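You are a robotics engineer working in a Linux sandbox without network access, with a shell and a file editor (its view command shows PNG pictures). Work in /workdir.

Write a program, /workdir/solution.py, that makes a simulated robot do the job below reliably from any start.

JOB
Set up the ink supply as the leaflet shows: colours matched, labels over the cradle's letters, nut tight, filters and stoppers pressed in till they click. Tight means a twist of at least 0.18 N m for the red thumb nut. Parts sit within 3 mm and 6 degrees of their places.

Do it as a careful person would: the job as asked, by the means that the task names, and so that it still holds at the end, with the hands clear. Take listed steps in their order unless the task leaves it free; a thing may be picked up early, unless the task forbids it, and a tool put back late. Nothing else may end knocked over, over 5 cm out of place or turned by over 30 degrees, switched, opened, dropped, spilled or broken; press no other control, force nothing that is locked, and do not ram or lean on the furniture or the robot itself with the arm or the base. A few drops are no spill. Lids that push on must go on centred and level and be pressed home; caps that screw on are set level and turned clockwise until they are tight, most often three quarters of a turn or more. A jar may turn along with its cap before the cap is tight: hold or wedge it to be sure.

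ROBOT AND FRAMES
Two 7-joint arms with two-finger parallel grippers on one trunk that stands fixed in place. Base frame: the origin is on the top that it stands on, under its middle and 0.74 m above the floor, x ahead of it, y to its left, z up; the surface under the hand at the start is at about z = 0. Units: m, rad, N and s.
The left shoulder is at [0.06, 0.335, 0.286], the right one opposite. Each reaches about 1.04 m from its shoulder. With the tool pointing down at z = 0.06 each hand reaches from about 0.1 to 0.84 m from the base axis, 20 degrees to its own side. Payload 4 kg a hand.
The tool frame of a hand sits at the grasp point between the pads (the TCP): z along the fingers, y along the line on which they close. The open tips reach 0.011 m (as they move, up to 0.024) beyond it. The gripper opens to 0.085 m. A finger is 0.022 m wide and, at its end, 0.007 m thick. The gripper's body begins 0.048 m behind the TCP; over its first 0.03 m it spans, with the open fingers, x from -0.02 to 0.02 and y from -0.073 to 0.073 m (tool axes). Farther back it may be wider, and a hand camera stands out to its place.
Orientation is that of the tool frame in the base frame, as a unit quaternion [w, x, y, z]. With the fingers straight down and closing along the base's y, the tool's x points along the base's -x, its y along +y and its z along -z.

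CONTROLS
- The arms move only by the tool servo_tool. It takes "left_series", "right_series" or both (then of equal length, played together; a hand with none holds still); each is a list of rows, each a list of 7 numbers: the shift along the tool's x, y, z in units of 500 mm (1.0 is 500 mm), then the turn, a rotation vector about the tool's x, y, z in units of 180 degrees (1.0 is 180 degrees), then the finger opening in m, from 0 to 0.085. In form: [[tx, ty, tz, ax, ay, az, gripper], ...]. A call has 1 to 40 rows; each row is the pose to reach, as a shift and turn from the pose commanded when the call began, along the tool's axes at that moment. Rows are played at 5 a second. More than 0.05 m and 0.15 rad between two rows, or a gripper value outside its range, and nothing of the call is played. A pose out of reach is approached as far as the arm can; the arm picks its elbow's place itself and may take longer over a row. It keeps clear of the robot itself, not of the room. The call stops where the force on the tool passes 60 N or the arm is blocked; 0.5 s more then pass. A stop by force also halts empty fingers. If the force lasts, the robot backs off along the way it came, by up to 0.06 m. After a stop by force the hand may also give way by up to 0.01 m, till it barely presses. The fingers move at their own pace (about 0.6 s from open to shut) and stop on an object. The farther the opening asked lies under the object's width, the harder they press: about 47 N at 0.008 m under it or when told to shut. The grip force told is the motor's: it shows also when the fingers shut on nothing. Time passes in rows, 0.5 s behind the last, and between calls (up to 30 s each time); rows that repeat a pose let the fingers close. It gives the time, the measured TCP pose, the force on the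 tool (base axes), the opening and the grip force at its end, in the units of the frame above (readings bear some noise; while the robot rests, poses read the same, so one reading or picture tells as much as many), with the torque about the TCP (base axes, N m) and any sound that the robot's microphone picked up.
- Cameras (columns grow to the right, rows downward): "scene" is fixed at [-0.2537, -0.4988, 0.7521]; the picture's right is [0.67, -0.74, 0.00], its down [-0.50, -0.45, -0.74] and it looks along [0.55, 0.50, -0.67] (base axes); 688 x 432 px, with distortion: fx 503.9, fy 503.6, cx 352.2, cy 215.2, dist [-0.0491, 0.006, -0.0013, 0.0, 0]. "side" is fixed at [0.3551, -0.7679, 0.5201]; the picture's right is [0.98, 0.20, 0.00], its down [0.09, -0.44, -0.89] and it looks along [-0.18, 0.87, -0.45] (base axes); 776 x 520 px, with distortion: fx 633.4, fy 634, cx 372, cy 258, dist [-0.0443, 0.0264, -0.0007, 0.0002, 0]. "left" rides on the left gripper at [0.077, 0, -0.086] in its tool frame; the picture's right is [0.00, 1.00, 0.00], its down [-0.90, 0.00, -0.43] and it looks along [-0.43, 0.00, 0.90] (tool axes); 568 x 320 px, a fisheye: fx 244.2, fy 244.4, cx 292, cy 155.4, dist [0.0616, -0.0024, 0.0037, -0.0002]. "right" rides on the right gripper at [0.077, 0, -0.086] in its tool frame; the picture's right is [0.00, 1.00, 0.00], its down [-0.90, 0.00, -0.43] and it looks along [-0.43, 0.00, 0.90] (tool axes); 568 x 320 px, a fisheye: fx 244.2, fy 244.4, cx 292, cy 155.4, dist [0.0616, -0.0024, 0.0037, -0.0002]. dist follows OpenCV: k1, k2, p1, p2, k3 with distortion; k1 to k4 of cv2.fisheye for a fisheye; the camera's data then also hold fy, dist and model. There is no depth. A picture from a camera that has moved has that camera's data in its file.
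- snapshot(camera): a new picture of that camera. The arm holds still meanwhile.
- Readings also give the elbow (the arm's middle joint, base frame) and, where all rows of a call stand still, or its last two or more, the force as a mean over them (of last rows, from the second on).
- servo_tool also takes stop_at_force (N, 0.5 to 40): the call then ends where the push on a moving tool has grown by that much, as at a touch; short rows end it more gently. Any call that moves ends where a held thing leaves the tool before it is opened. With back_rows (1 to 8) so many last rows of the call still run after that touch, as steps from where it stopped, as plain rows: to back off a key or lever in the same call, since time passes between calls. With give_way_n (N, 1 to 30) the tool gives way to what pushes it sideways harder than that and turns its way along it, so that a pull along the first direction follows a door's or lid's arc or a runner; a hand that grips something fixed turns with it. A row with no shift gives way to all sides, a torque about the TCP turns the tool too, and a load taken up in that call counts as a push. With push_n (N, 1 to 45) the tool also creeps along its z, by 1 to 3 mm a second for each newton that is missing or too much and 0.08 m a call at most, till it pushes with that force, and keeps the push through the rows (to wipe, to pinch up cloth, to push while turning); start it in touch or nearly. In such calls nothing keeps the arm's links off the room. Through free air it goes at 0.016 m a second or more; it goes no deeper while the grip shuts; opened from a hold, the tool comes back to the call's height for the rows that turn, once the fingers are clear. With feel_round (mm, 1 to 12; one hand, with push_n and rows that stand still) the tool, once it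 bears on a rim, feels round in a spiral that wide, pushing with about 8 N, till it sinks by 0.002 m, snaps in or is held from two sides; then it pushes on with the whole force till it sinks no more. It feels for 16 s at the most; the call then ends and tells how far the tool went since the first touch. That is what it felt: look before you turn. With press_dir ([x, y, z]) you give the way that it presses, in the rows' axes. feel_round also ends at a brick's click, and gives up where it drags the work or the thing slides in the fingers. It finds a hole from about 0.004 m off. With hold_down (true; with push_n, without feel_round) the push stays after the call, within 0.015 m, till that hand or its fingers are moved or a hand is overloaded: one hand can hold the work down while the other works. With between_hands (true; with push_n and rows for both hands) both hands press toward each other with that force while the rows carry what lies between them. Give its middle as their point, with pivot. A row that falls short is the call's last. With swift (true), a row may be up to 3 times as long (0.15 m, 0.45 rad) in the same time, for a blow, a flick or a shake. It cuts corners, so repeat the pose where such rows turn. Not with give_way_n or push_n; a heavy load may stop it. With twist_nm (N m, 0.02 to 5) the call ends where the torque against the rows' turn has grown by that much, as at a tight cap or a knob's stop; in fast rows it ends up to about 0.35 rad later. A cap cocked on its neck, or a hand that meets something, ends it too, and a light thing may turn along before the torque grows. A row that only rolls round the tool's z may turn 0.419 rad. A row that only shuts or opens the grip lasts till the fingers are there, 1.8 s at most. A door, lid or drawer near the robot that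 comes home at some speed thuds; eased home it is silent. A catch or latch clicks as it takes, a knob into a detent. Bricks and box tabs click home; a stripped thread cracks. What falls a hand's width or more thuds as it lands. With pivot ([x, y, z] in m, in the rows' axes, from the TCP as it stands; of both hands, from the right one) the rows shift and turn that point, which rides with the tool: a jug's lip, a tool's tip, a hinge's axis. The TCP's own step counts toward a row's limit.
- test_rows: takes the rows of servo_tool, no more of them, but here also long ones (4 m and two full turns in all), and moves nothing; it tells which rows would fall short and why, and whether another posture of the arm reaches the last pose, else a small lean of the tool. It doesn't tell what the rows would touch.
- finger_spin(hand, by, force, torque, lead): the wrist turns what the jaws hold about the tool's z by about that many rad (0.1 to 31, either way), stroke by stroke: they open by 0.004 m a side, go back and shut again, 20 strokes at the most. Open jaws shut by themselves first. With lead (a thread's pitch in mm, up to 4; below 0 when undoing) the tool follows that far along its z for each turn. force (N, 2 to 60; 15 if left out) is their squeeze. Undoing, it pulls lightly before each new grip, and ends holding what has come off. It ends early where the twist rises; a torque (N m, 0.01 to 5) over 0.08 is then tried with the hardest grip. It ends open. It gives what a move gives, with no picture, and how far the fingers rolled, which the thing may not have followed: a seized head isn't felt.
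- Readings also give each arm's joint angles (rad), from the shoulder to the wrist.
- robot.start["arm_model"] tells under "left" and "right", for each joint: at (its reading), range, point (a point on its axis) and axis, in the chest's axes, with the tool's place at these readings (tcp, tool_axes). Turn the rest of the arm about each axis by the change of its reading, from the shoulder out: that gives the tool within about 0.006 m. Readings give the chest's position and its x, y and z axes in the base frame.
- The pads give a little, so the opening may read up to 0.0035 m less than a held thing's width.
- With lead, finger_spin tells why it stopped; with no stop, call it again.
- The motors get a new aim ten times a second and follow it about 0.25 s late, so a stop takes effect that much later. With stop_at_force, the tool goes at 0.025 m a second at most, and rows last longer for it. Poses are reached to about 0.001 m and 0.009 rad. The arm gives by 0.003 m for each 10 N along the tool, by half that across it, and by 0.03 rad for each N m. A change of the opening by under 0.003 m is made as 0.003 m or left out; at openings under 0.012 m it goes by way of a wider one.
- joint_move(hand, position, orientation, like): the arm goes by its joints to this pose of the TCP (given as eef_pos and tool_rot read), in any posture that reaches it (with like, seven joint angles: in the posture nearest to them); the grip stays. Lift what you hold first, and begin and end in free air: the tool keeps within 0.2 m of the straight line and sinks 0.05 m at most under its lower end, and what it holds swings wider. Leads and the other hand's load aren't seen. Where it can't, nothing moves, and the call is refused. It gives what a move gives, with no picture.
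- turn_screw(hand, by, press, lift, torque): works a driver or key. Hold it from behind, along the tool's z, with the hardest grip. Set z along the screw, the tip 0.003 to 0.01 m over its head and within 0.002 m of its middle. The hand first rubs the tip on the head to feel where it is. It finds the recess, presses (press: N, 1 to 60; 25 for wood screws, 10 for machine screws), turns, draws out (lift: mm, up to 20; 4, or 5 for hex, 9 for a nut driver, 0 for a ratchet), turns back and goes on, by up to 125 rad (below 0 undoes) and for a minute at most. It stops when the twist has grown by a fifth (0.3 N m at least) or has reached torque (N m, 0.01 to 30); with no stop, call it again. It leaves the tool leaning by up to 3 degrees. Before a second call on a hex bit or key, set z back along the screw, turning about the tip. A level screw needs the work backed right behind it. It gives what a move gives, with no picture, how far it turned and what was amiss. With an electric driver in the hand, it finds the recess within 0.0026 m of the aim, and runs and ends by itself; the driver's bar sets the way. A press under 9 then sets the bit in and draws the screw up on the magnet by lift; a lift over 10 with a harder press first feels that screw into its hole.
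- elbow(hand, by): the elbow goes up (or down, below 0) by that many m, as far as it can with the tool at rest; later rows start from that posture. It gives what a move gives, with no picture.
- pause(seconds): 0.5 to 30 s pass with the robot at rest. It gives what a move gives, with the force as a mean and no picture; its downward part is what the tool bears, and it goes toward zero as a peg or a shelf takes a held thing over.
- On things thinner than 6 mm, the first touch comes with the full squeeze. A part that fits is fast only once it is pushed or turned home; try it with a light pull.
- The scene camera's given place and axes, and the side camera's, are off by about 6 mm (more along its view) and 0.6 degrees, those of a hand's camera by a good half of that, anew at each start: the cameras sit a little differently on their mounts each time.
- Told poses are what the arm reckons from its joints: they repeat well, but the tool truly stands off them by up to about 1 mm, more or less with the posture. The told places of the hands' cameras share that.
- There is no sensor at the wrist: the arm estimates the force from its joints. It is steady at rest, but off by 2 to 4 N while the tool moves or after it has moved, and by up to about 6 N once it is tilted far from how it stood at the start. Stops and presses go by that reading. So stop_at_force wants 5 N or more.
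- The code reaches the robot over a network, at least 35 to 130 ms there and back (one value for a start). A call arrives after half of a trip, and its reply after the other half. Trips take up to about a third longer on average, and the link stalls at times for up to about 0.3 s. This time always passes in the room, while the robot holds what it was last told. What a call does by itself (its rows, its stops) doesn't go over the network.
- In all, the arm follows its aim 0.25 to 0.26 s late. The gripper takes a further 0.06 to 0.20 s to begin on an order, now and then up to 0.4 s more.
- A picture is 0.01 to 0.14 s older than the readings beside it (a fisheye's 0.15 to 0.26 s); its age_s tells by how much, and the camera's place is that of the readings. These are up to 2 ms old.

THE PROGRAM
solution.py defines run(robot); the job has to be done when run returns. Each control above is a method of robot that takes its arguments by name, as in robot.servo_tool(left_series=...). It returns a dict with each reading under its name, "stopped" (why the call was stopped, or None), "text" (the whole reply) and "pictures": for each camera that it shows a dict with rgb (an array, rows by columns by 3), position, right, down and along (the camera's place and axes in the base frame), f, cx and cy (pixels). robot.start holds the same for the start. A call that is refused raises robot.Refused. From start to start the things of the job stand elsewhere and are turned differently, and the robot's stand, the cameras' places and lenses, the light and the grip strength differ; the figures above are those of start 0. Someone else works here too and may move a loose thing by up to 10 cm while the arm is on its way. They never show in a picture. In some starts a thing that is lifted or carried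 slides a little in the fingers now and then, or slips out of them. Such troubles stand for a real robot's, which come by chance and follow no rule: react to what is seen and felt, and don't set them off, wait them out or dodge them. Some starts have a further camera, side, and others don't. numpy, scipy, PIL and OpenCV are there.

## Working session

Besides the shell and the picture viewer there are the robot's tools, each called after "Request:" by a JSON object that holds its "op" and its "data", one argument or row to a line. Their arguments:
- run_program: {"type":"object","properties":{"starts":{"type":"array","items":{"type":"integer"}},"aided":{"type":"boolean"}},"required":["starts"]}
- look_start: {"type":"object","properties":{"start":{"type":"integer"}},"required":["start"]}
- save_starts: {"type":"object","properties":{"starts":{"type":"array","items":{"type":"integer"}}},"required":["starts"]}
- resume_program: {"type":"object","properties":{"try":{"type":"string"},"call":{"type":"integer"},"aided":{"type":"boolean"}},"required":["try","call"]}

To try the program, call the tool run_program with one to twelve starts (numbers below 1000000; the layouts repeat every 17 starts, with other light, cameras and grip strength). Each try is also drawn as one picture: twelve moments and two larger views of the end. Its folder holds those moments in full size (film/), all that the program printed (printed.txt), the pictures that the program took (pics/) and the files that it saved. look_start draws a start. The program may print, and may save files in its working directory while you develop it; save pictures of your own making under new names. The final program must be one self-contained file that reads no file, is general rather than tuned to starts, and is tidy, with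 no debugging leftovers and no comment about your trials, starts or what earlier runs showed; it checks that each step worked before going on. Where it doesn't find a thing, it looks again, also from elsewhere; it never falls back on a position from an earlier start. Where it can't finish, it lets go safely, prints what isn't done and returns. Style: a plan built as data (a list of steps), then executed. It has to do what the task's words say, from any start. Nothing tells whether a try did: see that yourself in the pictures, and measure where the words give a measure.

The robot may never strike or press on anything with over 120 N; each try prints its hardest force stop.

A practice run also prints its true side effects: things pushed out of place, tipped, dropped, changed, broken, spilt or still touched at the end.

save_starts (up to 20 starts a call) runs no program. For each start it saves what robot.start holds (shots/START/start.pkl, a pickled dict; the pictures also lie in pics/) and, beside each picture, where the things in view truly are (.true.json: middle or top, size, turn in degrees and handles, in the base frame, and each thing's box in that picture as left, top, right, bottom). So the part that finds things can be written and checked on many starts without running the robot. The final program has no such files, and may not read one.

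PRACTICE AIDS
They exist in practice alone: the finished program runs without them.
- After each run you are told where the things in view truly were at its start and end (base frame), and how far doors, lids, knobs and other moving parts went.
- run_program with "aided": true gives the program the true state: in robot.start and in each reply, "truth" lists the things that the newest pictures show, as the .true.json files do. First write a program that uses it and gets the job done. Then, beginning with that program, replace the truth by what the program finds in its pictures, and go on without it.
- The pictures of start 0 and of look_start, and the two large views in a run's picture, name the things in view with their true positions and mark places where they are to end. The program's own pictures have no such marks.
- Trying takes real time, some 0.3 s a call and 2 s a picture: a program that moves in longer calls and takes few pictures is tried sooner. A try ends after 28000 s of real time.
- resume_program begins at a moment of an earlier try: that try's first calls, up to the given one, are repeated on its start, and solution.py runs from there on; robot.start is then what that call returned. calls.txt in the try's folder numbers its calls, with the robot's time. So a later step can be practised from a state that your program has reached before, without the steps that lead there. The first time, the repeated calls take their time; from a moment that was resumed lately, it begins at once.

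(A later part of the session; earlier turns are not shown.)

```bash
cd /workdir && cat src/a_head.py src/b_shapes.py
```

```text
"""Set up the ink supply: tanks, clamp bar, thumb nut, air filters, stoppers."""
import itertools
from dataclasses import dataclass
from functools import cached_property, lru_cache

import cv2
import numpy as np
from scipy.spatial import ConvexHull
from scipy.spatial.transform import Rotation

MM = 0.001
DEG = np.pi / 180
X, Y, Z = np.eye(3)
HANDS = ("left", "right")


class Trouble(Exception):
    """A move or a look did not go as meant; the step may be tried again."""


# ---------------------------------------------------------------- geometry

def unit(v):
    v = np.asarray(v, float)
    return v / np.maximum(np.linalg.norm(v, axis=-1, keepdims=True), 1e-12)


def turn(rotvec):
    return Rotation.from_rotvec(rotvec).as_matrix()


def rotvec(R):
    return Rotation.from_matrix(R).as_rotvec()


def angle(a, b):
    return float(np.arccos(np.clip(unit(a) @ unit(b), -1, 1)))


def swing(a, b):
    """The shortest turn that takes direction a to direction b."""
    axis = np.cross(a, b)
    if np.linalg.norm(axis) < 1e-9:
        axis = np.cross(a, X if abs(a[0]) < 0.9 else Y)
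    return turn(unit(axis) * angle(a, b))


class Pose:
    """A rigid frame: axes R, origin p.  `a @ b` chains frames, `a(points)` maps points."""

    def __init__(self, R=None, p=(0, 0, 0)):
        self.R = np.eye(3) if R is None else np.array(R, float)
        self.p = np.array(p, float)

    def __matmul__(self, other):
        return Pose(self.R @ other.R, self(other.p))

    def __call__(self, points):
        return np.asarray(points) @ self.R.T + self.p

    def inv(self):
        return Pose(self.R.T, -self.R.T @ self.p)

    def shifted(self, by):
        return Pose(self.R, self.p + by)

    def turned(self, by):
        """Turned about its own origin by a rotation vector of the parent frame."""
        return Pose(turn(by) @ self.R, self.p)

    def gap(self, other):
        return np.linalg.norm(other.p - self.p), np.linalg.norm(rotvec(self.R.T @ other.R))

    @property
    def yaw(self):
        return np.arctan2(self.R[1, 0], self.R[0, 0])


def upright(p, yaw=0.0):
    return Pose(turn(Z * yaw), p)


class Solids:
    """Boxes and cylinders (round about their own z), for sight lines and clearances."""

    def __init__(self, R=(), c=(), half=(), round_=()):
        self.R = np.reshape(R, (-1, 3, 3))
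        self.c = np.reshape(c, (-1, 3))
        self.half = np.reshape(half, (-1, 3))
        self.round = np.array(round_, bool)

    def __add__(self, other):
        return Solids(np.r_[self.R, other.R], np.r_[self.c, other.c],
                      np.r_[self.half, other.half], np.r_[self.round, other.round])

    def placed(self, pose):
        return Solids(pose.R @ self.R, pose(self.c), self.half, self.round)

    def grown(self, by):
        return Solids(self.R, self.c, self.half + by, self.round)

    def near(self, point, radius):
        gap = np.abs(self._local(point)[:, 0]) - self.half
        keep = np.linalg.norm(np.maximum(gap, 0), axis=1) < radius
        return Solids(self.R[keep], self.c[keep], self.half[keep], self.round[keep])

    def _local(self, points):
        return (np.reshape(points, (1, -1, 3)) - self.c[:, None]) @ self.R

    def distance(self, points):
        """Signed distance of each point from the nearest solid."""
        if not len(self.c):
            return np.ones(len(points))
        q = np.abs(self._local(points))
        q[self.round, :, 0] = np.hypot(q[self.round, :, 0], q[self.round, :, 1])
        q[self.round, :, 1] = 0
        q -= self.half[:, None]
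        outside = np.sqrt((np.maximum(q, 0) ** 2).sum(2))
        return (outside + np.minimum(q.max(2), 0)).min(0)

    def hide(self, eye, points):
        """Which points lie behind a solid, seen from the eye."""
        o = self._local(eye)
        d = self._local(points) - o + 1e-12
        a, b = (-self.half[:, None] - o) / d, (self.half[:, None] - o) / d
        enter, leave = np.minimum(a, b).max(2), np.maximum(a, b).min(2)
        dd, od = (d[..., :2] ** 2).sum(2), (o[..., :2] * d[..., :2]).sum(2)
        disc = od ** 2 - dd * ((o[..., :2] ** 2).sum(2) - self.half[:, :1] ** 2)
        root, ring = np.sqrt(np.maximum(disc, 0)), self.round[:, None]
        enter = np.where(ring, np.maximum(enter, (-od - root) / dd), enter)
        leave = np.where(ring, np.minimum(leave, (-od + root) / dd), leave)
        return ((enter < leave) & (enter < 1) & (leave > 0)).any(0)

    def skins(self, step, faces=True):
        """For each solid, points spread over its faces, or else only along its edges."""
        out = []
        for R, c, half, ring in zip(self.R, self.c, self.half, self.round):
            counts = np.maximum(np.ceil(2 * half / step).astype(int) + 1, [5 * ring, 5 * ring, 0])
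            g = np.stack(np.meshgrid(*[np.linspace(-1, 1, n) for n in counts]), -1).reshape(-1, 3)
            g = g[(np.abs(g) > 0.999).sum(1) >= (1 if faces else 2)]
            if ring:
                g[:, :2] = unit(g[:, :2]) * np.abs(g[:, :2]).max(1, keepdims=True)
            out.append((g * half) @ R.T + c)
        return out

    def skin(self, step, faces=True):
        return np.concatenate(self.skins(step, faces))


def box(xs, ys, zs):
    """A box between the given limits, in millimetres."""
    lim = np.array([xs, ys, zs], float) * MM
    return Solids(np.eye(3), lim.mean(1), np.ptp(lim, axis=1) / 2, [False])


def cylinder(x, y, radius, zs):
    solid = box((x - radius, x + radius), (y - radius, y + radius), zs)
    return Solids(solid.R, solid.c, solid.half, [True])


def beam(a, b, width, depth, round_=False):
    """A bar from a to b, `width` across along x as far as it can be; in millimetres."""
    a, b = np.array(a, float), np.array(b, float)
    half = np.array([width, depth, np.linalg.norm(b - a)]) / 2
    return Solids(swing(Z, b - a), (a + b) / 2 * MM, half * MM, [round_])


class Shape:
    """A part's solids and the edges that a camera sees on it (built in millimetres)."""

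    def __init__(self, step):
        self.step = step
        self.solids = Solids()
        self.points, self.tangents = np.zeros((0, 3)), np.zeros((0, 3))
        self.flanks = []

    def _add(self, points, tangents):
        self.points = np.r_[self.points, points * MM]
        self.tangents = np.r_[self.tangents, np.broadcast_to(unit(tangents), points.shape)]

    def line(self, a, b):
        a, b = np.array(a, float), np.array(b, float)
        n = int(np.clip(np.linalg.norm(b - a) / self.step, 1, 40))
        self._add(a + (np.arange(n)[:, None] + 0.75) / (n + 0.5) * (b - a), b - a)

    def loop(self, corners):
        for a, b in zip(corners, corners[1:] + corners[:1]):
            self.line(a, b)

    def rectangle(self, xs, ys, z):
        self.loop([(xs[i], ys[j], z) for i, j in ((0, 0), (1, 0), (1, 1), (0, 1))])

    def ring(self, x, y, radius, z):
        n = max(16, int(2 * np.pi * radius / self.step))
        t = np.arange(n) * 2 * np.pi / n
        self._add(np.c_[x + radius * np.cos(t), y + radius * np.sin(t), 0 * t + z],
                  np.c_[-np.sin(t), np.cos(t), 0 * t])

    def block(self, xs, ys, zs, foot=True):
        self.solids += box(xs, ys, zs)
        for z in zs if foot else zs[1:]:
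            self.rectangle(xs, ys, z)
        for x, y in itertools.product(xs, ys):
            self.line((x, y, zs[0]), (x, y, zs[1]))

    def lathe(self, profile, x=0.0, y=0.0, rims=None):
        """A turned piece from (radius, z) pairs; `rims` picks those that show as rings."""
        for (r0, z0), (r1, z1) in zip(profile, profile[1:]):
            self.solids += cylinder(x, y, min(r0, r1), (z0, z1))
            n = max(1, int((z1 - z0) / self.step))
            for t in (np.arange(n) + 0.75) / (n + 0.5):
                self.flanks.append([x, y, z0 + t * (z1 - z0), r0 + t * (r1 - r0), (r1 - r0) / (z1 - z0)])
        for k in range(len(profile)) if rims is None else rims:
            self.ring(x, y, *profile[k])

    def edges(self, eye):
        """Points and tangents of all edges, with the outlines of turned pieces from this eye."""
        points, tangents = [self.points], [self.tangents]
        if self.flanks:
            f = np.array(self.flanks)
            centre, radius, slope = f[:, :3] * MM, f[:, 3] * MM, f[:, 4]
            d = eye - centre
            cosine = (radius + slope * d[:, 2]) / np.maximum(np.hypot(d[:, 0], d[:, 1]), 1e-9)
            ok = np.abs(cosine) < 0.9
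            for side in (-1, 1):
                t = np.arctan2(d[ok, 1], d[ok, 0]) + side * np.arccos(cosine[ok])
                out = np.c_[np.cos(t), np.sin(t), 0 * t]
                points.append(centre[ok] + radius[ok, None] * out)
                tangents.append(unit(Z + slope[ok, None] * out))
        return np.concatenate(points), np.concatenate(tangents)


# ---------------------------------------------------------------- the kit and the hand (mm)

SLOT_X = {"cyan": -72.3, "magenta": -34.15, "yellow": 34.15, "black": 72.3}
SLOT_FLOOR, CRADLE_TOP, POST_TOP = 10, 44.5, 117
TANK_HEIGHT, PORT_HEIGHT, PORT_Y = 84, 12, 15.7
BOARD_TOP = 9 * MM


def board_shape():
    """The kit board with its rack and the rests for the bar; x runs away from the robot."""
    s = Shape(8)
    s.block((-140, 140), (-310, 310), (0, 9), foot=False)
    s.block((-108, -12), (-296, -130), (9, 19), foot=False)
    for y in (-276, -234, -192, -150):
        s.ring(-30, y, 2.9, 19)
        s.ring(-90, y, 4.3, 19)
    for y in (-246, -174):
        s.solids += box((94, 126), (y - 4, y + 4), (9, 18))
    return s


def cradle_shape():
    """Origin under the middle; the letters face -y."""
    s = Shape(3)
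    s.block((-105, 105), (-45, 45), (0, 10), foot=False)
    s.block((-98.5, 98.5), (-31.15, 31.15), (10, CRADLE_TOP), foot=False)
    for x in SLOT_X.values():
        s.rectangle((x - 15.7, x + 15.7), (-24.7, 24.7), CRADLE_TOP)
    s.lathe([(6, CRADLE_TOP), (6, 93)], rims=[1])
    s.lathe([(2.9, 93), (2.9, POST_TOP)], rims=[])
    return s


def tank_shape():
    """Origin in the middle of the body; the label and the wide port are at -y."""
    s, top = Shape(2.5), TANK_HEIGHT / 2
    s.block((-14.9, 14.9), (-23.9, 23.9), (-top, top - 0.2))
    for y, outer, bore in ((-PORT_Y, 6.7, 4.75), (PORT_Y, 5.3, 3.3)):
        s.lathe([(outer, top), (outer, top + PORT_HEIGHT)], y=y, rims=[1])
        s.ring(0, y, bore, top + PORT_HEIGHT)
    s.loop([(x, -24, z) for x, z in ((-12.3, -4.5), (12.3, -4.5), (12.3, 37.5), (-12.3, 37.5))])
    return s


def bar_shape():
    s = Shape(4)
    s.block((-90, 90), (-7, 7), (-5, 5))
    for z in (-5, 5):
        s.ring(0, 0, 3.5, z)
    return s


def nut_shape():
    s = Shape(2)
    s.lathe([(13.85, -8), (13.85, 8)])
    for z in (-8, 8):
        s.ring(0, 0, 3.1, z)
    return s


def filter_shape():
    """Origin in the body; the longer, chamfered spigot at -z goes into the tank."""
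    s = Shape(1)
    s.lathe([(8, -5), (8, 5)])
    s.lathe([(2.75, 5), (2.75, 11.15)], rims=[1])
    s.lathe([(1.5, -12), (2.75, -10.7), (2.75, -5)], rims=[0])
    return s


def stopper_shape():
    """Origin in the head; the plug is at -z."""
    s = Shape(1)
    s.lathe([(7.1, -6), (7.1, 5.3), (6.4, 6)], rims=[0, 2])
    s.lathe([(2.8, -13), (4, -11.2), (4, -6)], rims=[0])
    return s


def tip_reach(opening):
    """How far the finger tips stand out beyond the TCP (m)."""
    return np.sqrt(0.0564 ** 2 - (opening / 2 - 0.006) ** 2) - 0.032


def finger_solids(opening):
    """The pads with their backing, and the links that carry them, in the tool frame."""
    y, tip = opening / MM / 2, tip_reach(opening) / MM
    knuckle = (0, 66, -66 - 0.62 * y)
    pad = box((-11, 11), (y, y + 7), (tip - 38, tip)) + box((-8, 8), (y + 7, y + 13), (tip - 44, tip - 7))
    links = (box((-14, 14), (y + 2, y + 31), (tip - 58, tip - 42))
             + beam((0, y + 25, tip - 50), knuckle, 28, 14) + beam((0, 30, -88), knuckle, 18, 14)
             + beam((0, y + 7, tip - 44), (0, 13, -82), 39, 12))
    mirror = upright((0, 0, 0), np.pi)
    return pad + pad.placed(mirror), links + links.placed(mirror)


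PALM = box((-16, 16), (-38, 38), (-106, -49))
WRIST = (cylinder(0, 0, 39, (-200, -104)) + cylinder(0, 0, 47, (-350, -200))
         + box((-57, -30), (-14, 14), (-123, -84)) + box((30, 82), (-48, 48), (-168, -138))
         + beam((80, 0, -88), (93, 0, -116), 28, 28) + beam((35, 0, -125), (78, 0, -107), 10, 10))
CAMERA_MOUNT = Pose(Rotation.from_matrix([[0, -0.9031, -0.4294], [1, 0, 0], [0, -0.4294, 0.9031]]).as_matrix(),
                    (0.0768, 0, -0.0858))
```

```bash
cd /workdir && cat src/c_vision.py
```

```text
# ---------------------------------------------------------------- seeing

class Lens:
    """What is learnt about one hand camera: how it sits on its mount, and its colour cast."""

    def __init__(self):
        self.error = np.zeros(6)
        self.gains = None

    @property
    def correction(self):
        return Pose(turn(self.error[3:]), self.error[:3])


class View:
    """One picture of a hand camera."""

    def __init__(self, picture, lens, opening):
        self.lens, self.opening = lens, opening
        self.rgb = np.asarray(picture["rgb"], np.uint8)
        axes = np.array([picture["right"], picture["down"], picture["along"]]).T
        self.told = Pose(Rotation.from_matrix(axes).as_matrix(), picture["position"])
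        self.tool = self.told @ CAMERA_MOUNT.inv()
        self.focal = np.array([picture["f"], picture["fy"]])
        self.centre = np.array([picture["cx"], picture["cy"]])
        self.bend = np.r_[np.asarray(picture["dist"])[3::-1], 1]
        pads, links = finger_solids(opening)
        self.fingers = (pads.grown(0.8 * MM) + (links + PALM).grown(2.5 * MM)).placed(self.tool)
        self.smooth = cv2.GaussianBlur(self.rgb.astype(np.float32), (0, 0), 0.7)
        rough = np.linalg.norm(self.smooth[:, 1:] - self.smooth[:, :-1], axis=2)
        self.grain = float(np.median(rough[:, 100:-100]))
        lit = cv2.blur(self.smooth.max(2), (5, 5)) > 12
        rows, columns = np.indices(lit.shape)
        radius = np.hypot(columns - self.centre[0], rows - self.centre[1])
        self.inside = radius < np.percentile(radius[lit], 99.9) - 8

    @property
    def camera(self):
        return self.told @ self.lens.correction

    def project(self, points):
        c = self.camera.inv()(points)
        r = np.hypot(c[..., 0], c[..., 1]) + 1e-12
        theta = np.minimum(np.arctan2(r, c[..., 2]), 1.6)
        scale = theta * np.polyval(self.bend, theta ** 2) / r
        return c[..., :2] * scale[..., None] * self.focal + self.centre

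    def slopes(self, points, normals):
        """Pixels that each point moves along its normal for a metre along each base axis."""
        uv = self.project(points)
        return np.stack([((self.project(points + 1e-5 * a) - uv) * normals).sum(-1) / 1e-5 for a in (X, Y, Z)], -1)

    def ray(self, uv):
        xy = (np.asarray(uv) - self.centre) / self.focal
        theta = bent = np.linalg.norm(xy) + 1e-12
        for _ in range(8):
            theta = bent / np.polyval(self.bend, theta ** 2)
        return self.camera.R @ np.r_[xy / bent * np.sin(theta), np.cos(theta)]

    def on_level(self, uv, z):
        ray, eye = self.ray(uv), self.camera.p
        return eye + ray * (z - eye[2]) / min(ray[2], -1e-3)

    def pixel_size(self, point):
        return np.linalg.norm(point - self.camera.p) / self.focal[0]

    def sample(self, image, uv):
        uv = np.asarray(uv, np.float32).reshape(-1, np.shape(uv)[-2], 2)
        return cv2.remap(image.astype(np.float32, copy=False), uv[..., 0], uv[..., 1], cv2.INTER_LINEAR)

    def sees(self, points, screens=None):
        uv = self.project(points)
        size = np.array(self.inside.shape[::-1])
        pixel = np.clip(uv, 0, size - 1).astype(int)
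        framed = ((uv > 4) & (uv < size - 5)).all(-1) & self.inside[pixel[:, 1], pixel[:, 0]]
        solids = self.fingers if screens is None else self.fingers + screens
        return framed & ~solids.hide(self.camera.p, points)

    def shadow(self, solids):
        """The pixels that the solids cover."""
        mask = np.zeros(self.inside.shape, np.uint8)
        for points in solids.skins(0.04, faces=False):
            if (self.camera.inv()(points)[:, 2] > 0).any():
                cv2.fillConvexPoly(mask, cv2.convexHull(np.round(self.project(points)).astype(np.int32)), 1)
        return mask > 0

    @cached_property
    def clear(self):
        return self.inside & ~self.shadow(self.fingers)

    @cached_property
    def balanced(self):
        """Colours with the cast taken out, judged by the grey things that fill most of a wide view."""
        if self.lens.gains is None:
            pixels = self.smooth[self.clear]
            pixels = pixels[pixels.mean(1) > np.median(pixels.mean(1))]
            cast = np.median(pixels / pixels.mean(1, keepdims=True), axis=0)
            self.lens.gains = (1 / cast).astype(np.float32)
        return self.smooth * self.lens.gains

    def coloured(self, colour):
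        """The pixels that may belong to a thing of this colour."""
        hue, vivid, bright = cv2.split(cv2.cvtColor(self.balanced, cv2.COLOR_RGB2HSV))
        if colour in HUES:
            middle, spread, low, high = HUES[colour]
            mask = (np.abs((hue - middle + 180) % 360 - 180) < spread) & (vivid > low) & (vivid <= high) & (bright > 28)
        else:
            around = cv2.medianBlur(np.clip(bright, 0, 255).astype(np.uint8), 121).astype(np.float32)
            grey = self.balanced.min(2)
            if colour == "black":
                mask = (bright < 0.62 * around) & (vivid < 0.24)
            else:
                mask = (grey > 1.02 * around) & (vivid < 0.24)
        return mask & self.clear

    def blobs(self, colour, veil=None):
        """The pixel lists of all patches of this colour outside the veil."""
        mask = self.coloured(colour) if veil is None else self.coloured(colour) & ~veil
        count, labels, stats, _ = cv2.connectedComponentsWithStats(mask.astype(np.uint8))
        return [np.argwhere(labels == k)[:, ::-1].astype(float) for k in range(1, count) if stats[k, 4] >= 8]

    def plan_view(self, image, z, xs, ys):
        """The image laid flat on the level z, rows along x and columns along y."""
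        grid = np.stack(np.meshgrid(xs, ys, [z], indexing="ij"), -1)[:, :, 0]
        uv = self.project(grid)
        return self.sample(image, uv), self.sample(self.clear, uv) > 0.99


# hue and its spread in degrees, least and most saturation
HUES = {"cyan": (197, 16, 0.42, 1), "magenta": (329, 17, 0.33, 1), "yellow": (52, 10, 0.55, 1),
        "red": (2, 12, 0.48, 1), "brown": (27, 16, 0.2, 0.62)}


def find_edges(view, shape, pose, screens, reach):
    """For each visible edge point of the shape, the nearest colour step across it in the picture."""
    eye = pose.inv()(view.camera.p)
    points, tangents = shape.edges(eye)
    own = shape.solids.grown(-0.05 * MM).hide(eye, points + unit(eye - points) * 0.3 * MM)
    keep = ~own & view.sees(pose(points), screens)
    points, tangents = pose(points[keep]), tangents[keep] @ pose.R.T
    if not len(points):
        return points, np.zeros((0, 2)), np.zeros(0), np.zeros(0)
    uv = view.project(points)
    along = unit(view.project(points + 1e-4 * tangents) - uv)
    normals = along[:, ::-1] * [-1, 1]
    steps = np.arange(-reach - 1, reach + 1.01, 0.5)
    line = uv[:, None] + steps[:, None] * normals[:, None]
    profile = sum(view.sample(view.smooth, line + k * along[:, None]) for k in (-0.9, 0, 0.9)) / 3
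    rise, steps = np.linalg.norm(profile[:, 2:] - profile[:, :-2], axis=2), steps[1:-1]
    left, here, right = rise[:, :-2], rise[:, 1:-1], rise[:, 2:]
    merit = np.sqrt(here) * np.exp(-(steps[1:-1] / reach) ** 2) * ((here >= left) & (here >= right))
    best = np.arange(len(uv)), merit.argmax(1)
    bend = np.minimum(left[best] - 2 * here[best] + right[best], -1e-6)
    offsets = steps[1:-1][best[1]] + np.clip(0.25 * (left[best] - right[best]) / bend, -0.5, 0.5)
    strength = np.clip((here[best] - 1.5 * view.grain - 0.5) / (8 + 2 * view.grain), 0, 1) * (merit[best] > 0)
    return points, normals, offsets, strength


@dataclass
class Fit:
    pose: Pose
    support: float      # share of the visible edges that the pictures bear out
    count: int          # how many edge points were visible


def freedom(shift, tilt, axes=np.eye(3)):
    """How firmly a fit is tied to its first guess: leeway in mm and degrees along the given axes."""
    leeway = np.r_[np.broadcast_to(shift, 3) * MM, np.broadcast_to(tilt, 3) * DEG]
    frame = np.kron(np.eye(2), axes)
    return frame @ np.diag(leeway ** -2.0) @ frame.T


def robust_step(rows, offsets, strength, scale, stiffness, drift):
    """Least squares with outliers played down, and a spring back to the first guess."""
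    step = np.zeros(rows.shape[1])
    for width in (2 * scale, scale, scale, scale):
        weight = strength / (1 + ((offsets - rows @ step) / width) ** 2) ** 2 / 0.6 ** 2
        weighted = rows.T * weight
        step = np.linalg.solve(weighted @ rows + stiffness, weighted @ offsets - stiffness @ drift)
    return step


def refine(shape, guess, views, stiffness, screens=None, reaches=(5, 3.5, 2.5, 2, 2), start=None):
    """Move the shape until its edges lie on the edges in the pictures."""
    pose = start or guess
    for reach in reaches:
        rows, offsets, strengths = [], [], []
        for view in views:
            points, normals, offset, strength = find_edges(view, shape, pose, screens, reach)
            slope = view.slopes(points, normals)
            rows.append(np.c_[slope, np.cross(points - pose.p, slope)])
            offsets.append(offset)
            strengths.append(strength)
        rows, offsets, strengths = map(np.concatenate, (rows, offsets, strengths))
        drift = np.r_[pose.p - guess.p, rotvec(pose.R @ guess.R.T)]
        step = robust_step(rows, offsets, strengths, 0.35 * reach, stiffness, drift)
        pose = pose.shifted(step[:3]).turned(step[3:])
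    borne_out = np.sqrt(strengths) * np.exp(-((offsets - rows @ step) / 0.8) ** 2)
    return Fit(pose, float(borne_out.sum() / (len(offsets) + 5)), len(offsets))


def calibrate(lens, sights, screens):
    """Find how the camera sits on its mount from views of things that stand still on the table.

    `sights` lists (shape, pose, views); the improved poses are returned."""
    poses = [pose for _, pose, _ in sights]
    size = 6 * len(sights) + 6
    stiffness = np.kron(np.eye(len(sights) + 1), freedom((30, 30, 0.1), (0.02, 0.02, 5)))
    stiffness[:6, :6] = freedom(3, 0.5)
    for reach in (8, 6, 4, 3, 2, 2):
        rows, offsets, strengths = [], [], []
        for k, (shape, _, views) in enumerate(sights):
            for view in views:
                points, normals, offset, strength = find_edges(view, shape, poses[k], screens[k], reach)
                slope = view.slopes(points, normals)
                row = np.zeros((len(points), size))
                row[:, :3] = -slope @ view.told.R
                row[:, 3:6] = -np.cross(points - view.camera.p, slope) @ view.told.R
                row[:, 6 * k + 6:6 * k + 12] = np.c_[slope, np.cross(points - poses[k].p, slope)]
                rows.append(row)
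                offsets.append(offset)
                strengths.append(strength)
        drift = [np.r_[pose.p - sight[1].p, rotvec(pose.R @ sight[1].R.T)] for pose, sight in zip(poses, sights)]
        step = robust_step(*map(np.concatenate, (rows, offsets, strengths)), 0.35 * reach, stiffness,
                           np.concatenate([lens.error] + drift))
        lens.error = lens.error + step[:6]
        poses = [pose.shifted(s[:3]).turned(s[3:]) for pose, s in zip(poses, step[6:].reshape(-1, 6))]
    return poses


def outline_guesses(shape, attitudes, views, blobs, centre):
    """Poses, best first, whose convex outlines match the patches in the views."""
    corners = shape.solids.skin(1, faces=False)
    corners = corners[ConvexHull(corners).vertices]
    t = np.arange(20) * np.pi / 10
    directions = np.c_[np.cos(t), np.sin(t)]
    extents = np.concatenate([(blob @ directions.T).max(0) + 0.4 for blob in blobs])
    R = np.array(attitudes)
    p = centre - R @ (corners.max(0) + corners.min(0)) / 2
    for round_ in range(9):
        points = corners @ R.transpose(0, 2, 1) + p[:, None]
        rows, reached = [], []
        for view in views:
            spans = view.project(points) @ directions.T
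            touching = np.take_along_axis(points, spans.argmax(1)[..., None], 1)
            slope = view.slopes(touching, directions)
            rows.append(np.concatenate([slope, np.cross(touching - p[:, None], slope)], 2))
            reached.append(spans.max(1))
        rows, misses = np.concatenate(rows, 1), extents - np.concatenate(reached, 1)
        weighted = rows.transpose(0, 2, 1) / (1 + np.abs(misses[:, None]) / 2)
        damping = freedom(15, 0.5 if round_ == 0 else 7)
        step = np.linalg.solve(weighted @ rows + damping, weighted @ misses[..., None])[..., 0]
        p, R = p + step[:, :3], turn(step[:, 3:]) @ R
    return [Pose(R[k], p[k]) for k in np.argsort(np.log1p(np.abs(misses)).mean(1))]


def meet(views, pixels):
    """The point nearest to the sight lines through the pixels."""
    across = [np.eye(3) - np.outer(view.ray(uv), view.ray(uv)) for view, uv in zip(views, pixels)]
    return np.linalg.solve(sum(across) + 1e-9 * np.eye(3), sum(a @ v.camera.p for a, v in zip(across, views)))


def find_board(views):
    """The kit board: a brown oblong of known size with no brown round it."""
    cell = 0.005
    xs, ys = np.arange(-0.1, 0.9, cell), np.arange(-1.1, 1.1, cell)
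    flat = [view.plan_view(view.coloured("brown"), BOARD_TOP, xs, ys) for view in views]
    seen = sum(valid.astype(np.float32) for _, valid in flat)
    brown = (sum(image * valid for image, valid in flat) / np.maximum(seen, 1) - 0.35) * (seen > 0)
    inner, outer = (cv2.boxFilter(brown.astype(np.float32), -1, (int(0.62 / cell) + k, int(0.28 / cell) + k),
                                  normalize=False) for k in (0, 16))
    merit = 3 * inner - 2 * outer
    i, j = np.unravel_index(merit.argmax(), merit.shape)
    fit = refine(BOARD, upright((xs[i], ys[j], 0)), views, freedom((20, 20, 0.1), (0.02, 0.02, 3)),
                 reaches=(8, 6, 4, 3, 2, 2))
    return fit if inner[i, j] > 0.15 * 0.62 * 0.28 / cell ** 2 and fit.support > 0.2 else None


def cradle_guesses(views, board):
    """Poses at which the empty cradle's top, light with four dark slots, matches the views."""
    cell = 0.002
    xs, ys = board.p[0] + np.arange(-0.32, 0.32, cell), board.p[1] + np.arange(-0.45, 0.45, cell)
    flat = [view.plan_view(np.log(view.balanced.min(2) + 10), BOARD_TOP + CRADLE_TOP * MM, xs, ys) for view in views]
    grid = np.stack(np.meshgrid(*[np.arange(-54, 55) * cell / MM] * 2, indexing="ij"), -1)
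    found = []
    for yaw in np.arange(0, 180, 4) * DEG:
        x, y = np.abs(np.moveaxis(grid @ turn(Z * yaw)[:2, :2], -1, 0))
        slots = (y < 24.7) & (np.minimum(np.abs(x - SLOT_X["yellow"]), np.abs(x - SLOT_X["black"])) < 15.7)
        top = (x < 98.5) & (y < 31.15) & ~slots
        rim = (x < 104) & (y < 36) & ~top & ~slots
        pattern = (top / top.sum() - 0.7 * slots / slots.sum() - 0.3 * rim / rim.sum()).astype(np.float32)
        merit = np.max([cv2.filter2D(image, -1, pattern)
                        - 5 * cv2.filter2D((~valid).astype(np.float32), -1, np.abs(pattern))
                        for image, valid in flat], 0)
        i, j = np.unravel_index(merit.argmax(), merit.shape)
        found.append((merit[i, j], upright((xs[i], ys[j], BOARD_TOP), yaw)))
    return [pose for _, pose in sorted(found, key=lambda item: -item[0])[:5]]


def letter_votes(cradle, views):
    """How much of the cradle's cyan, magenta and yellow squares shows where this pose has them."""
    votes = 0.0
    for view, colour in itertools.product(views, ("cyan", "magenta", "yellow")):
        square = [(SLOT_X[colour] + x, -31.3, z) for x in (-11, -6, 0, 6, 11) for z in (19, 24, 30, 36, 40)]
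        points = cradle(np.array(square) * MM)
        facing = -unit(view.camera.p - points[12]) @ cradle.R[:, 1] > 0.15
        votes += facing * (view.sample(view.coloured(colour), view.project(points))[0] * view.sees(points)).mean()
    return votes


BOARD, CRADLE = board_shape(), cradle_shape()
```

```bash
cd /workdir && cat dev/load.py dev/base0.py dev/t1.py dev/mont.py; cat solution.py | head -50
```

```text
import sys,pickle,glob,time; sys.path.insert(0,'/workdir')
for _f in sorted(glob.glob('/workdir/src/*.py')): exec(compile(open(_f).read(),_f,'exec'))
from dev.mont import mont
np.set_printoptions(precision=3,suppress=True,linewidth=170)
def draw(view,items,scale=2,r=None,screens=None,at=None):
    im=cv2.resize(view.rgb,None,fx=scale,fy=scale,interpolation=cv2.INTER_CUBIC)
    for shape,pose in items:
        pts,n,o,s=find_edges(view,shape,pose,screens,2)
        for q,oo,ss in zip(view.project(pts),o,s):
            cv2.circle(im,tuple(np.round((q+.5)*scale-.5).astype(int)),1 if scale>2 else 0,(0,255,0) if ss>0.1 and abs(oo)<0.8 else (255,0,0),-1)
    if r:
        c=(view.project(items[0][1].p if at is None else at)+.5)*scale
        im=cv2.getRectSubPix(im,(int(2*r*scale),int(2*r*scale)),(float(np.clip(c[0],0,im.shape[1]-1)),float(np.clip(c[1],0,im.shape[0]-1))))
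    return im[::-1,::-1].copy()
import numpy as np, time, pickle
from scipy.spatial.transform import Rotation as Rot
np.set_printoptions(precision=4, suppress=True, linewidth=160)
def unit(v):
    v=np.asarray(v,float); return v/np.linalg.norm(v)
def q2R(q): return Rot.from_quat([q[1],q[2],q[3],q[0]]).as_matrix()
def R2q(R):
    q=Rot.from_matrix(R).as_quat(); return [float(q[3]),float(q[0]),float(q[1]),float(q[2])]
def Rz(a): return Rot.from_rotvec([0,0,a]).as_matrix()
def Ry(a): return Rot.from_rotvec([0,a,0]).as_matrix()
def Rx(a): return Rot.from_rotvec([a,0,0]).as_matrix()
DOWN=np.diag([-1.,1,-1])
CAM=np.array([0.077,0,-0.086])
class Bot:
    def __init__(s,robot):
        s.r=robot; s.last=robot.start; s.grip={h:min(0.085,s.last[h+'_gripper_width']) for h in('left','right')}
        s.cmd={h:s.pose(h) for h in('left','right')}
    def pose(s,h): return np.array(s.last[h+'_eef_pos']),q2R(s.last[h+'_tool_rot'])
    def move(s,h,p=None,R=None,g=None,step=0.04,astep=0.13,hold=0,**kw):
        p0,R0=s.cmd[h]
        p=p0 if p is None else np.asarray(p,float); R=R0 if R is None else R
        if g is not None: s.grip[h]=g
        d=R0.T@(p-p0); w=Rot.from_matrix(R0.T@R).as_rotvec()
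        n=max(1,int(np.ceil(np.linalg.norm(d)/step)),int(np.ceil(np.linalg.norm(w)/astep)))
        rows=[[*map(float,d*k/n/0.5),*map(float,w*k/n/np.pi),float(s.grip[h])] for k in range(1,n+1)]
        rows+=[rows[-1]]*hold
        s.last=s.r.servo_tool(**{h+'_series':rows},**kw)
        s.cmd[h]=(p,R)
        pm,Rm=s.pose(h)
        e=np.linalg.norm(pm-p); ea=Rot.from_matrix(Rm.T@R).magnitude()
        print(h,'to',p,'err',(pm-p)*1000,'ang %.3f'%ea,'F',s.last[h+'_ft_force'],'w',s.last[h+'_gripper_width'],'stop',s.last['stopped'])
        if s.last['stopped'] or e>0.005 or ea>0.05: 
            s.cmd[h]=(pm,Rm); print(s.last['text'])
        return s.last
    def snap(s,c):
        r=s.r.snapshot(camera=c); return r['pictures'][c]
CAMR=np.array([[0,1,0],[-0.9031,0,-0.4294],[-0.4294,0,0.9031]]).T
def look_pose(target,az,pitch,dist,off=0.0):
    """tool pose: tool leaned by pitch (camera side lower for +), target `off` rad above the optical axis"""
    R=Rz(az)@Ry(-pitch)@DOWN
    d=R@CAMR@np.array([0,-np.sin(off),np.cos(off)])
    c=np.asarray(target)-d*dist
    return c-R@CAM,R
class Rec(Bot):
    def __init__(s,robot):
        super().__init__(robot); s.log=[]
    def shot(s,c,tag=''):
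        r=s.r.snapshot(camera=c); p=dict(r['pictures'][c]); p['cam']=c; p['tag']=tag; p['truth']=r.get('truth')
        p['state']={k:v for k,v in r.items() if k not in('pictures','truth','text')}
        s.log.append(p); return p
    def save(s,n='log.pkl'): pickle.dump(s.log,open(n,'wb'))
_log=open('log.txt','w')
def print(*a):
    _log.write(' '.join(str(x) for x in a)+'\n'); _log.flush()
def rodr(ax,ang):
    K=np.array([[0,-ax[2],ax[1]],[ax[2],0,-ax[0]],[-ax[1],ax[0],0]])
    return np.eye(3)+np.sin(ang)[:,None,None]*K+(1-np.cos(ang))[:,None,None]*(K@K)
class Kin:
    def __init__(s,start,h):
        m=start['arm_model'][h]; C=np.array(start['chest axes']).T; c=np.array(start['chest position'])
        s.at=np.array(m['at']); s.lo,s.hi=np.array(m['range']).T
        s.pt=np.array(m['point'])@C.T+c; s.ax=np.array(m['axis'])@C.T; s.ax/=np.linalg.norm(s.ax,axis=1)[:,None]
        s.tcp=C@np.array(m['tcp'])+c; s.R=Rot.from_matrix(C@np.array(m['tool_axes']).T).as_matrix()
    def fk(s,q):
        q=np.atleast_2d(q); n=len(q); R=np.tile(np.eye(3),(n,1,1)); t=np.zeros((n,3)); P=np.zeros((n,7,3)); A=P.copy()
        for j in range(7):
            P[:,j]=R@s.pt[j]+t; A[:,j]=R@s.ax[j]
            R=R@rodr(s.ax[j],q[:,j]-s.at[j]); t=P[:,j]-R@s.pt[j]
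        return R@s.tcp+t,R@s.R,P,A
    def ik(s,p,R,q,it=60):
        q=np.array(q,float)
        for i in range(it):
            pc,Rc,P,A=s.fk(q)
            e=np.c_[p-pc,0.3*Rot.from_matrix(R@Rc.transpose(0,2,1)).as_rotvec()]
            J=np.concatenate([np.cross(A,pc[:,None]-P),0.3*A],2).transpose(0,2,1)
            dq=(J.transpose(0,2,1)@np.linalg.solve(J@J.transpose(0,2,1)+1e-4*np.eye(6),e[...,None]))[...,0]
            dq*=np.minimum(1,0.4/np.abs(dq).max(1).clip(1e-9))[:,None]
            q=np.clip(q+dq,s.lo+0.15,s.hi-0.15)
        return q,np.linalg.norm(e,axis=1),P
def jgo(b,h,p,R):
    k=Kin(b.r.start,h); rng=np.random.default_rng(0)
    q0=np.array(b.last[h+'_joint angles'])
    seeds=rng.uniform([-1.5,0,-1,.6,-2,-1.5,-3],[1.5,1.2,1,2.3,2,1.8,3],(200,7))
    q,e,P=k.ik(np.asarray(p),R,seeds)
    cost=1e3*(e>1e-3)-5*P[:,3,2]+0.15*np.abs(q-q0).sum(1)+2*(q[:,1]<-.3)
    q=q[cost.argmin()]
    t=b.last['clock']; t0=time.time()
    try: b.last=b.r.joint_move(hand=h,position=list(map(float,p)),orientation=R2q(R),like=list(map(float,q)))
    except b.r.Refused as ex: print('REFUSED',ex,p,q); return False
    pm,Rm=b.pose(h); b.cmd[h]=(np.asarray(p,float),R)
    print('jgo',h,p,'q',q,'dq',np.array(b.last[h+'_joint angles'])-q,'err',(pm-p)*1000,'%.3f'%Rot.from_matrix(Rm.T@R).magnitude(),'fk err',(k.fk(b.last[h+'_joint angles'])[0][0]-pm)*1000,'dt %.1f'%(b.last['clock']-t),'real %.1f'%(time.time()-t0),b.last['stopped'])
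    return True
exec(open('/workdir/dev/load.py').read())
ims=[]
for st in (1,2,8,12,14):
    L=pickle.load(open(f'runs/003_start{st}/log.pkl','rb')); lens={h:Lens() for h in HANDS}
    t=time.time()
    V=[View(p,lens[p['cam']],0.085) for p in L[:4]]
    b=find_board(V); t1=time.time()
    g=cradle_guesses(V,b.pose); t2=time.time()
    f=max((refine(CRADLE,x,V,freedom((20,20,.1),(.02,.02,5))) for x in g),key=lambda f:f.support)
    print(st,b.pose.p,b.pose.yaw/DEG,round(b.support,2),f.pose.p,round(f.pose.yaw/DEG),round(f.support,2),[round(letter_votes(f.pose@upright((0,0,0),a),V),2) for a in(0,np.pi)],[round(v.grain,1) for v in V],[l.gains for l in lens.values()],'%.1f %.1f %.1f'%(t1-t,t2-t1,time.time()-t2))
    if st in(1,12):
      for v in (V[1],V[3]):
        im=v.rgb//3
        for c,col in (('brown',(120,70,20)),('cyan',(0,255,255)),('magenta',(255,0,255)),('yellow',(255,255,0)),('red',(255,0,0)),('black',(0,0,255)),('white',(255,255,255))): im[v.coloured(c)]=col
        im[~v.clear]=v.rgb[~v.clear]//2+np.array([0,60,0],np.uint8)
        ims.append(im[::-1,::-1])
mont(ims,'tmp/c1.png',2,1.3)
import sys
from PIL import Image
def mont(files,out,cols=2,scale=1.0,rot=0,crop=None):
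    ims=[Image.open(f).convert('RGB') if isinstance(f,str) else Image.fromarray(f) for f in files]
    if crop: ims=[i.crop(crop) for i in ims]
    if rot: ims=[i.rotate(rot,expand=True) for i in ims]
    ims=[i.resize((int(i.width*scale),int(i.height*scale)),Image.LANCZOS) for i in ims]
    w=max(i.width for i in ims);h=max(i.height for i in ims)
    W=Image.new('RGB',(w*cols,h*((len(ims)+cols-1)//cols)))
    for j,i in enumerate(ims): W.paste(i,(j%cols*w,j//cols*h))
    W.save(out)
import numpy as np, time, pickle
from scipy.spatial.transform import Rotation as Rot
np.set_printoptions(precision=4, suppress=True, linewidth=160)
def unit(v):
    v=np.asarray(v,float); return v/np.linalg.norm(v)
def q2R(q): return Rot.from_quat([q[1],q[2],q[3],q[0]]).as_matrix()
def R2q(R):
    q=Rot.from_matrix(R).as_quat(); return [float(q[3]),float(q[0]),float(q[1]),float(q[2])]
def Rz(a): return Rot.from_rotvec([0,0,a]).as_matrix()
def Ry(a): return Rot.from_rotvec([0,a,0]).as_matrix()
def Rx(a): return Rot.from_rotvec([a,0,0]).as_matrix()
DOWN=np.diag([-1.,1,-1])
CAM=np.array([0.077,0,-0.086])
class Bot:
    def __init__(s,robot):
        s.r=robot; s.last=robot.start; s.grip={h:min(0.085,s.last[h+'_gripper_width']) for h in('left','right')}
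        s.cmd={h:s.pose(h) for h in('left','right')}
    def pose(s,h): return np.array(s.last[h+'_eef_pos']),q2R(s.last[h+'_tool_rot'])
    def move(s,h,p=None,R=None,g=None,step=0.04,astep=0.13,hold=0,**kw):
        p0,R0=s.cmd[h]
        p=p0 if p is None else np.asarray(p,float); R=R0 if R is None else R
        if g is not None: s.grip[h]=g
        d=R0.T@(p-p0); w=Rot.from_matrix(R0.T@R).as_rotvec()
        n=max(1,int(np.ceil(np.linalg.norm(d)/step)),int(np.ceil(np.linalg.norm(w)/astep)))
        rows=[[*map(float,d*k/n/0.5),*map(float,w*k/n/np.pi),float(s.grip[h])] for k in range(1,n+1)]
        rows+=[rows[-1]]*hold
        s.last=s.r.servo_tool(**{h+'_series':rows},**kw)
        s.cmd[h]=(p,R)
        pm,Rm=s.pose(h)
        e=np.linalg.norm(pm-p); ea=Rot.from_matrix(Rm.T@R).magnitude()
        print(h,'to',p,'err',(pm-p)*1000,'ang %.3f'%ea,'F',s.last[h+'_ft_force'],'w',s.last[h+'_gripper_width'],'stop',s.last['stopped'])
        if s.last['stopped'] or e>0.005 or ea>0.05: 
            s.cmd[h]=(pm,Rm); print(s.last['text'])
        return s.last
    def snap(s,c):
        r=s.r.snapshot(camera=c); return r['pictures'][c]
CAMR=np.array([[0,1,0],[-0.9031,0,-0.4294],[-0.4294,0,0.9031]]).T
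def look_pose(target,az,pitch,dist,off=0.0):
    """tool pose: tool leaned by pitch (camera side lower for +), target `off` rad above the optical axis"""
    R=Rz(az)@Ry(-pitch)@DOWN
    d=R@CAMR@np.array([0,-np.sin(off),np.cos(off)])
    c=np.asarray(target)-d*dist
    return c-R@CAM,R
class Rec(Bot):
    def __init__(s,robot):
        super().__init__(robot); s.log=[]
    def shot(s,c,tag=''):
        r=s.r.snapshot(camera=c); p=dict(r['pictures'][c]); p['cam']=c; p['tag']=tag; p['truth']=r.get('truth')
        p['state']={k:v for k,v in r.items() if k not in('pictures','truth','text')}
        s.log.append(p); return p
```

View /workdir/start0/pics/000_scene.png

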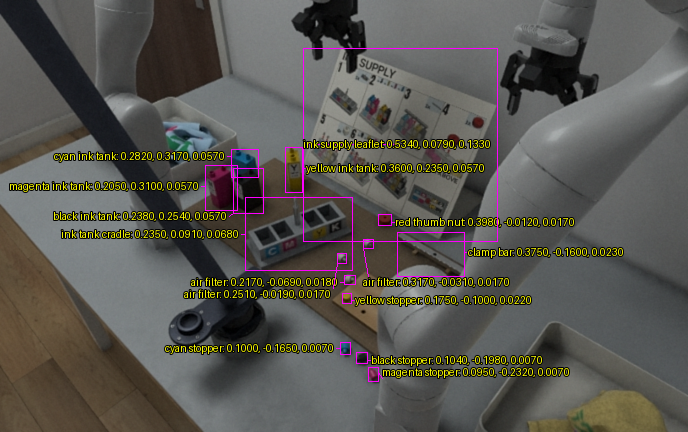

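View /workdir/tmp/c1.png

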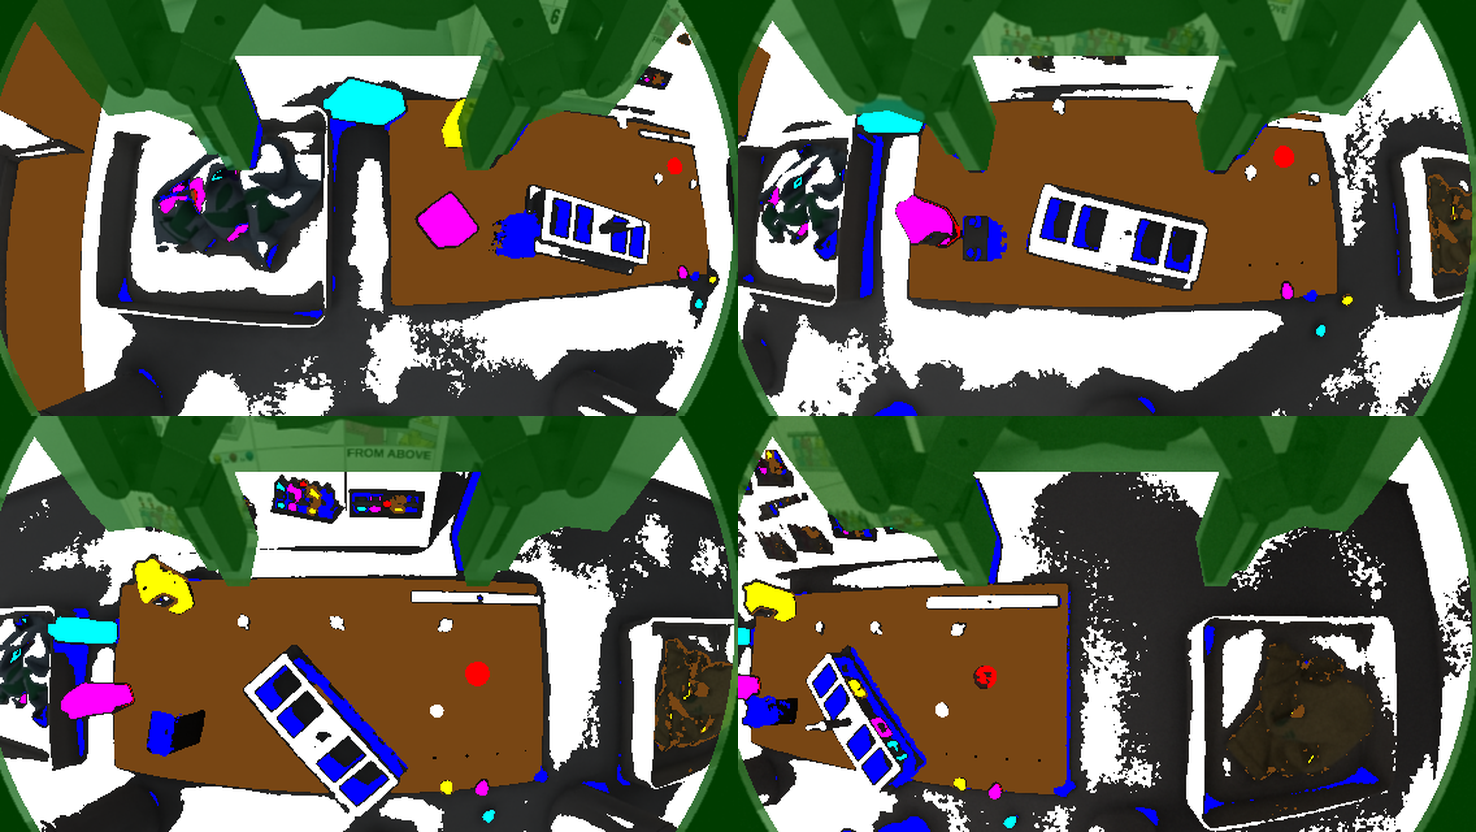

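```bash
cd /workdir && head -60 truth_all.txt; cat shots/0/pics/*side.true.json | head -c 2500; ls shots/0 shots/0/pics
```

```text
-- 0 ['scene', 'left', 'right', 'side']
   air filter         0.217 -0.069 0.018 98.0 72 
   air filter         0.251 -0.019 0.017 84.0 91 
   air filter         0.317 -0.031 0.017 -98.0 91 
   air filter         0.331 -0.195 0.017 97.0 91 
   black ink tank     0.238 0.254 0.057 -91.0 0 
   black stopper      0.104 -0.198 0.007 -28.0 91 
   clamp bar          0.375 -0.16 0.023 -90.0 0 
   cyan ink tank      0.282 0.317 0.057 -172.0 0 
   cyan stopper       0.1 -0.165 0.007 130.0 91 
   ink supply leaflet 0.534 0.079 0.133 -90.0 0 
   ink tank cradle    0.235 0.091 0.068 -18.0 0 
   magenta ink tank   0.205 0.31 0.057 -90.0 0 
   magenta stopper    0.095 -0.232 0.007 -116.0 91 
   red thumb nut      0.398 -0.012 0.017 -30.0 0 
   yellow ink tank    0.36 0.235 0.057 -37.0 0 
   yellow stopper     0.175 -0.1 0.022 90.0 0 
-- 1 ['scene', 'left', 'right', 'side']
   air filter         0.394 -0.618 0.017 -127.0 91 
   air filter         0.4 -0.51 0.017 68.0 91 
   air filter         0.489 -0.249 0.017 122.0 91 
   air filter         0.493 -0.44 0.017 152.0 91 
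   black ink tank     0.305 -0.175 0.057 -90.0 0 
   black stopper      0.229 -0.602 0.016 -129.0 91 
   brown kit board    0.365 -0.35 0.01 -90.0 0 
   clamp bar          0.475 -0.56 0.023 -90.0 0 
   cyan ink tank      0.476 -0.006 0.046 -170.0 54 
   cyan stopper       0.174 -0.628 0.007 160.0 91 
   ink tank cradle    0.313 -0.326 0.068 77.0 0 
   magenta ink tank   0.324 -0.097 0.057 -54.0 0 
   magenta stopper    0.239 -0.559 0.016 111.0 91 
   red thumb nut      0.425 -0.567 0.017 -108.0 0 
   yellow ink tank    0.448 -0.138 0.057 5.0 0 
   yellow stopper     0.212 -0.679 0.007 -77.0 91 
-- 2 ['scene', 'left', 'right', 'side']
   air filter         0.294 -0.302 0.017 84.0 91 
   air filter         0.372 -0.462 0.017 0.0 91 
   air filter         0.398 -0.525 0.017 48.0 91 
   air filter         0.459 -0.273 0.017 -13.0 91 
   black ink tank     0.341 -0.049 0.057 40.0 0 
   black stopper      0.234 -0.425 0.016 98.0 91 
   clamp bar          0.475 -0.46 0.023 -90.0 0 
   cyan ink tank      0.396 0.096 0.042 89.0 49 
   cyan stopper       0.275 -0.601 0.007 140.0 91 
   ink supply leaflet 0.634 -0.23 0.133 -87.0 0 
   ink tank cradle    0.365 -0.25 0.068 -90.0 0 
   magenta ink tank   0.303 0.027 0.057 12.0 0 
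   magenta stopper    0.211 -0.495 0.007 80.0 91 
   red thumb nut      0.448 -0.189 0.017 164.0 0 
   yellow ink tank    0.473 -0.071 0.057 -113.0 0 
   yellow stopper     0.238 -0.581 0.007 -134.0 91 
-- 3 ['scene', 'left', 'right', 'side']
   air filter         0.319 -0.128 0.017 162.0 91 
   air filter         0.378 -0.367 0.017 -52.0 91 
   air filter         0.384 -0.432 0.017 171.0 91 
   air filter         0.437 -0.3 0.017 96.0 91 
   black ink tank     0.31 0.005 0.057 81.0 0 
   black stopper      0.224 -0.505 0.007 -120.0 91 
   clamp bar          0.475 -0.36 0.023 -90.0 0 
   cyan ink tank      0.401 0.155 0.057 85.0 0 
{"time_s": 0.0, "things": [{"name": "ink tank cradle", "centre": [0.235, 0.091, 0.068], "size": [0.21, 0.09, 0.117], "yaw": -18.0, "tilt": 0, "foot_top_z": [0.009, 0.126], "box": [335, 228, 478, 327]}, {"name": "cyan ink tank", "centre": [0.282, 0.317, 0.057], "size": [0.03, 0.048, 0.096], "yaw": -172.0, "tilt": 0, "foot_top_z": [0.009, 0.105], "box": [441, 187, 461, 244]}, {"name": "magenta ink tank", "centre": [0.205, 0.31, 0.057], "size": [0.03, 0.048, 0.096], "yaw": -90.0, "tilt": 0, "foot_top_z": [0.009, 0.105], "box": [394, 187, 423, 240]}, {"name": "yellow ink tank", "centre": [0.36, 0.235, 0.057], "size": [0.03, 0.048, 0.096], "yaw": -37.0, "tilt": 0, "foot_top_z": [0.009, 0.105], "box": [474, 209, 509, 269]}, {"name": "black ink tank", "centre": [0.238, 0.254, 0.057], "size": [0.03, 0.048, 0.096], "yaw": -91.0, "tilt": 0, "foot_top_z": [0.009, 0.105], "box": [408, 200, 438, 256]}, {"name": "clamp bar", "centre": [0.375, -0.16, 0.023], "size": [0.18, 0.014, 0.01], "yaw": -90.0, "tilt": 0, "foot_top_z": [0.018, 0.028], "box": [480, 355, 498, 461]}, {"name": "cyan stopper", "centre": [0.1, -0.165, 0.007], "size": [0.014, 0.014, 0.019], "yaw":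 130.0, "tilt": 91, "foot_top_z": [-0.003, 0.017], "box": [262, 379, 279, 392]}, {"name": "air filter", "centre": [0.317, -0.031, 0.017], "size": [0.016, 0.016, 0.023], "yaw": -98.0, "tilt": 91, "foot_top_z": [0.009, 0.025], "box": [444, 335, 457, 347]}, {"name": "magenta stopper", "centre": [0.095, -0.232, 0.007], "size": [0.014, 0.014, 0.019], "yaw": -116.0, "tilt": 91, "foot_top_z": [0.0, 0.015], "box": [236, 414, 253, 430]}, {"name": "air filter", "centre": [0.217, -0.069, 0.018], "size": [0.016, 0.016, 0.023], "yaw": 98.0, "tilt": 72, "foot_top_z": [0.007, 0.03], "box": [369, 341, 381, 353]}, {"name": "yellow stopper", "centre": [0.175, -0.1, 0.022], "size": [0.014, 0.014, 0.019], "yaw": 90.0, "tilt": 0, "foot_top_z": [0.012, 0.031], "box": [334, 346, 345, 359]}, {"name": "air filter", "centre": [0.331, -0.195, 0.017], "size": [0.016, 0.016, 0.023], "yaw": 97.0, "tilt": 91, "foot_top_z": [0.009, 0.025], "box": [442, 413, 457, 430]}, {"name": "black stopper", "centre": [0.104, -0.198, 0.007], "size": [0.014, 0.014, 0.019], "yaw": -28.0, "tilt": 91, "foot_top_z": [0.0, 0.015], "box": [257, 397, 273, 412]}, {"name": "air filter", "centre": [0.251, -0.019, 0.017], "size": [0.016, 0.016, 0.023], "yaw": 84.0, "tilt": 91, "foot_top_z": [0.009, 0.025], "box": [399, 324, 411, 337]}, {"name": "red thumb nut", "centre"shots/0:
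pics
start.pkl

shots/0/pics:
000_left.json
000_left.png
000_left.true.json
000_right.json
000_right.png
000_right.true.json
000_scene.json
000_scene.png
000_scene.true.json
000_side.json
000_side.png
000_side.true.json
```

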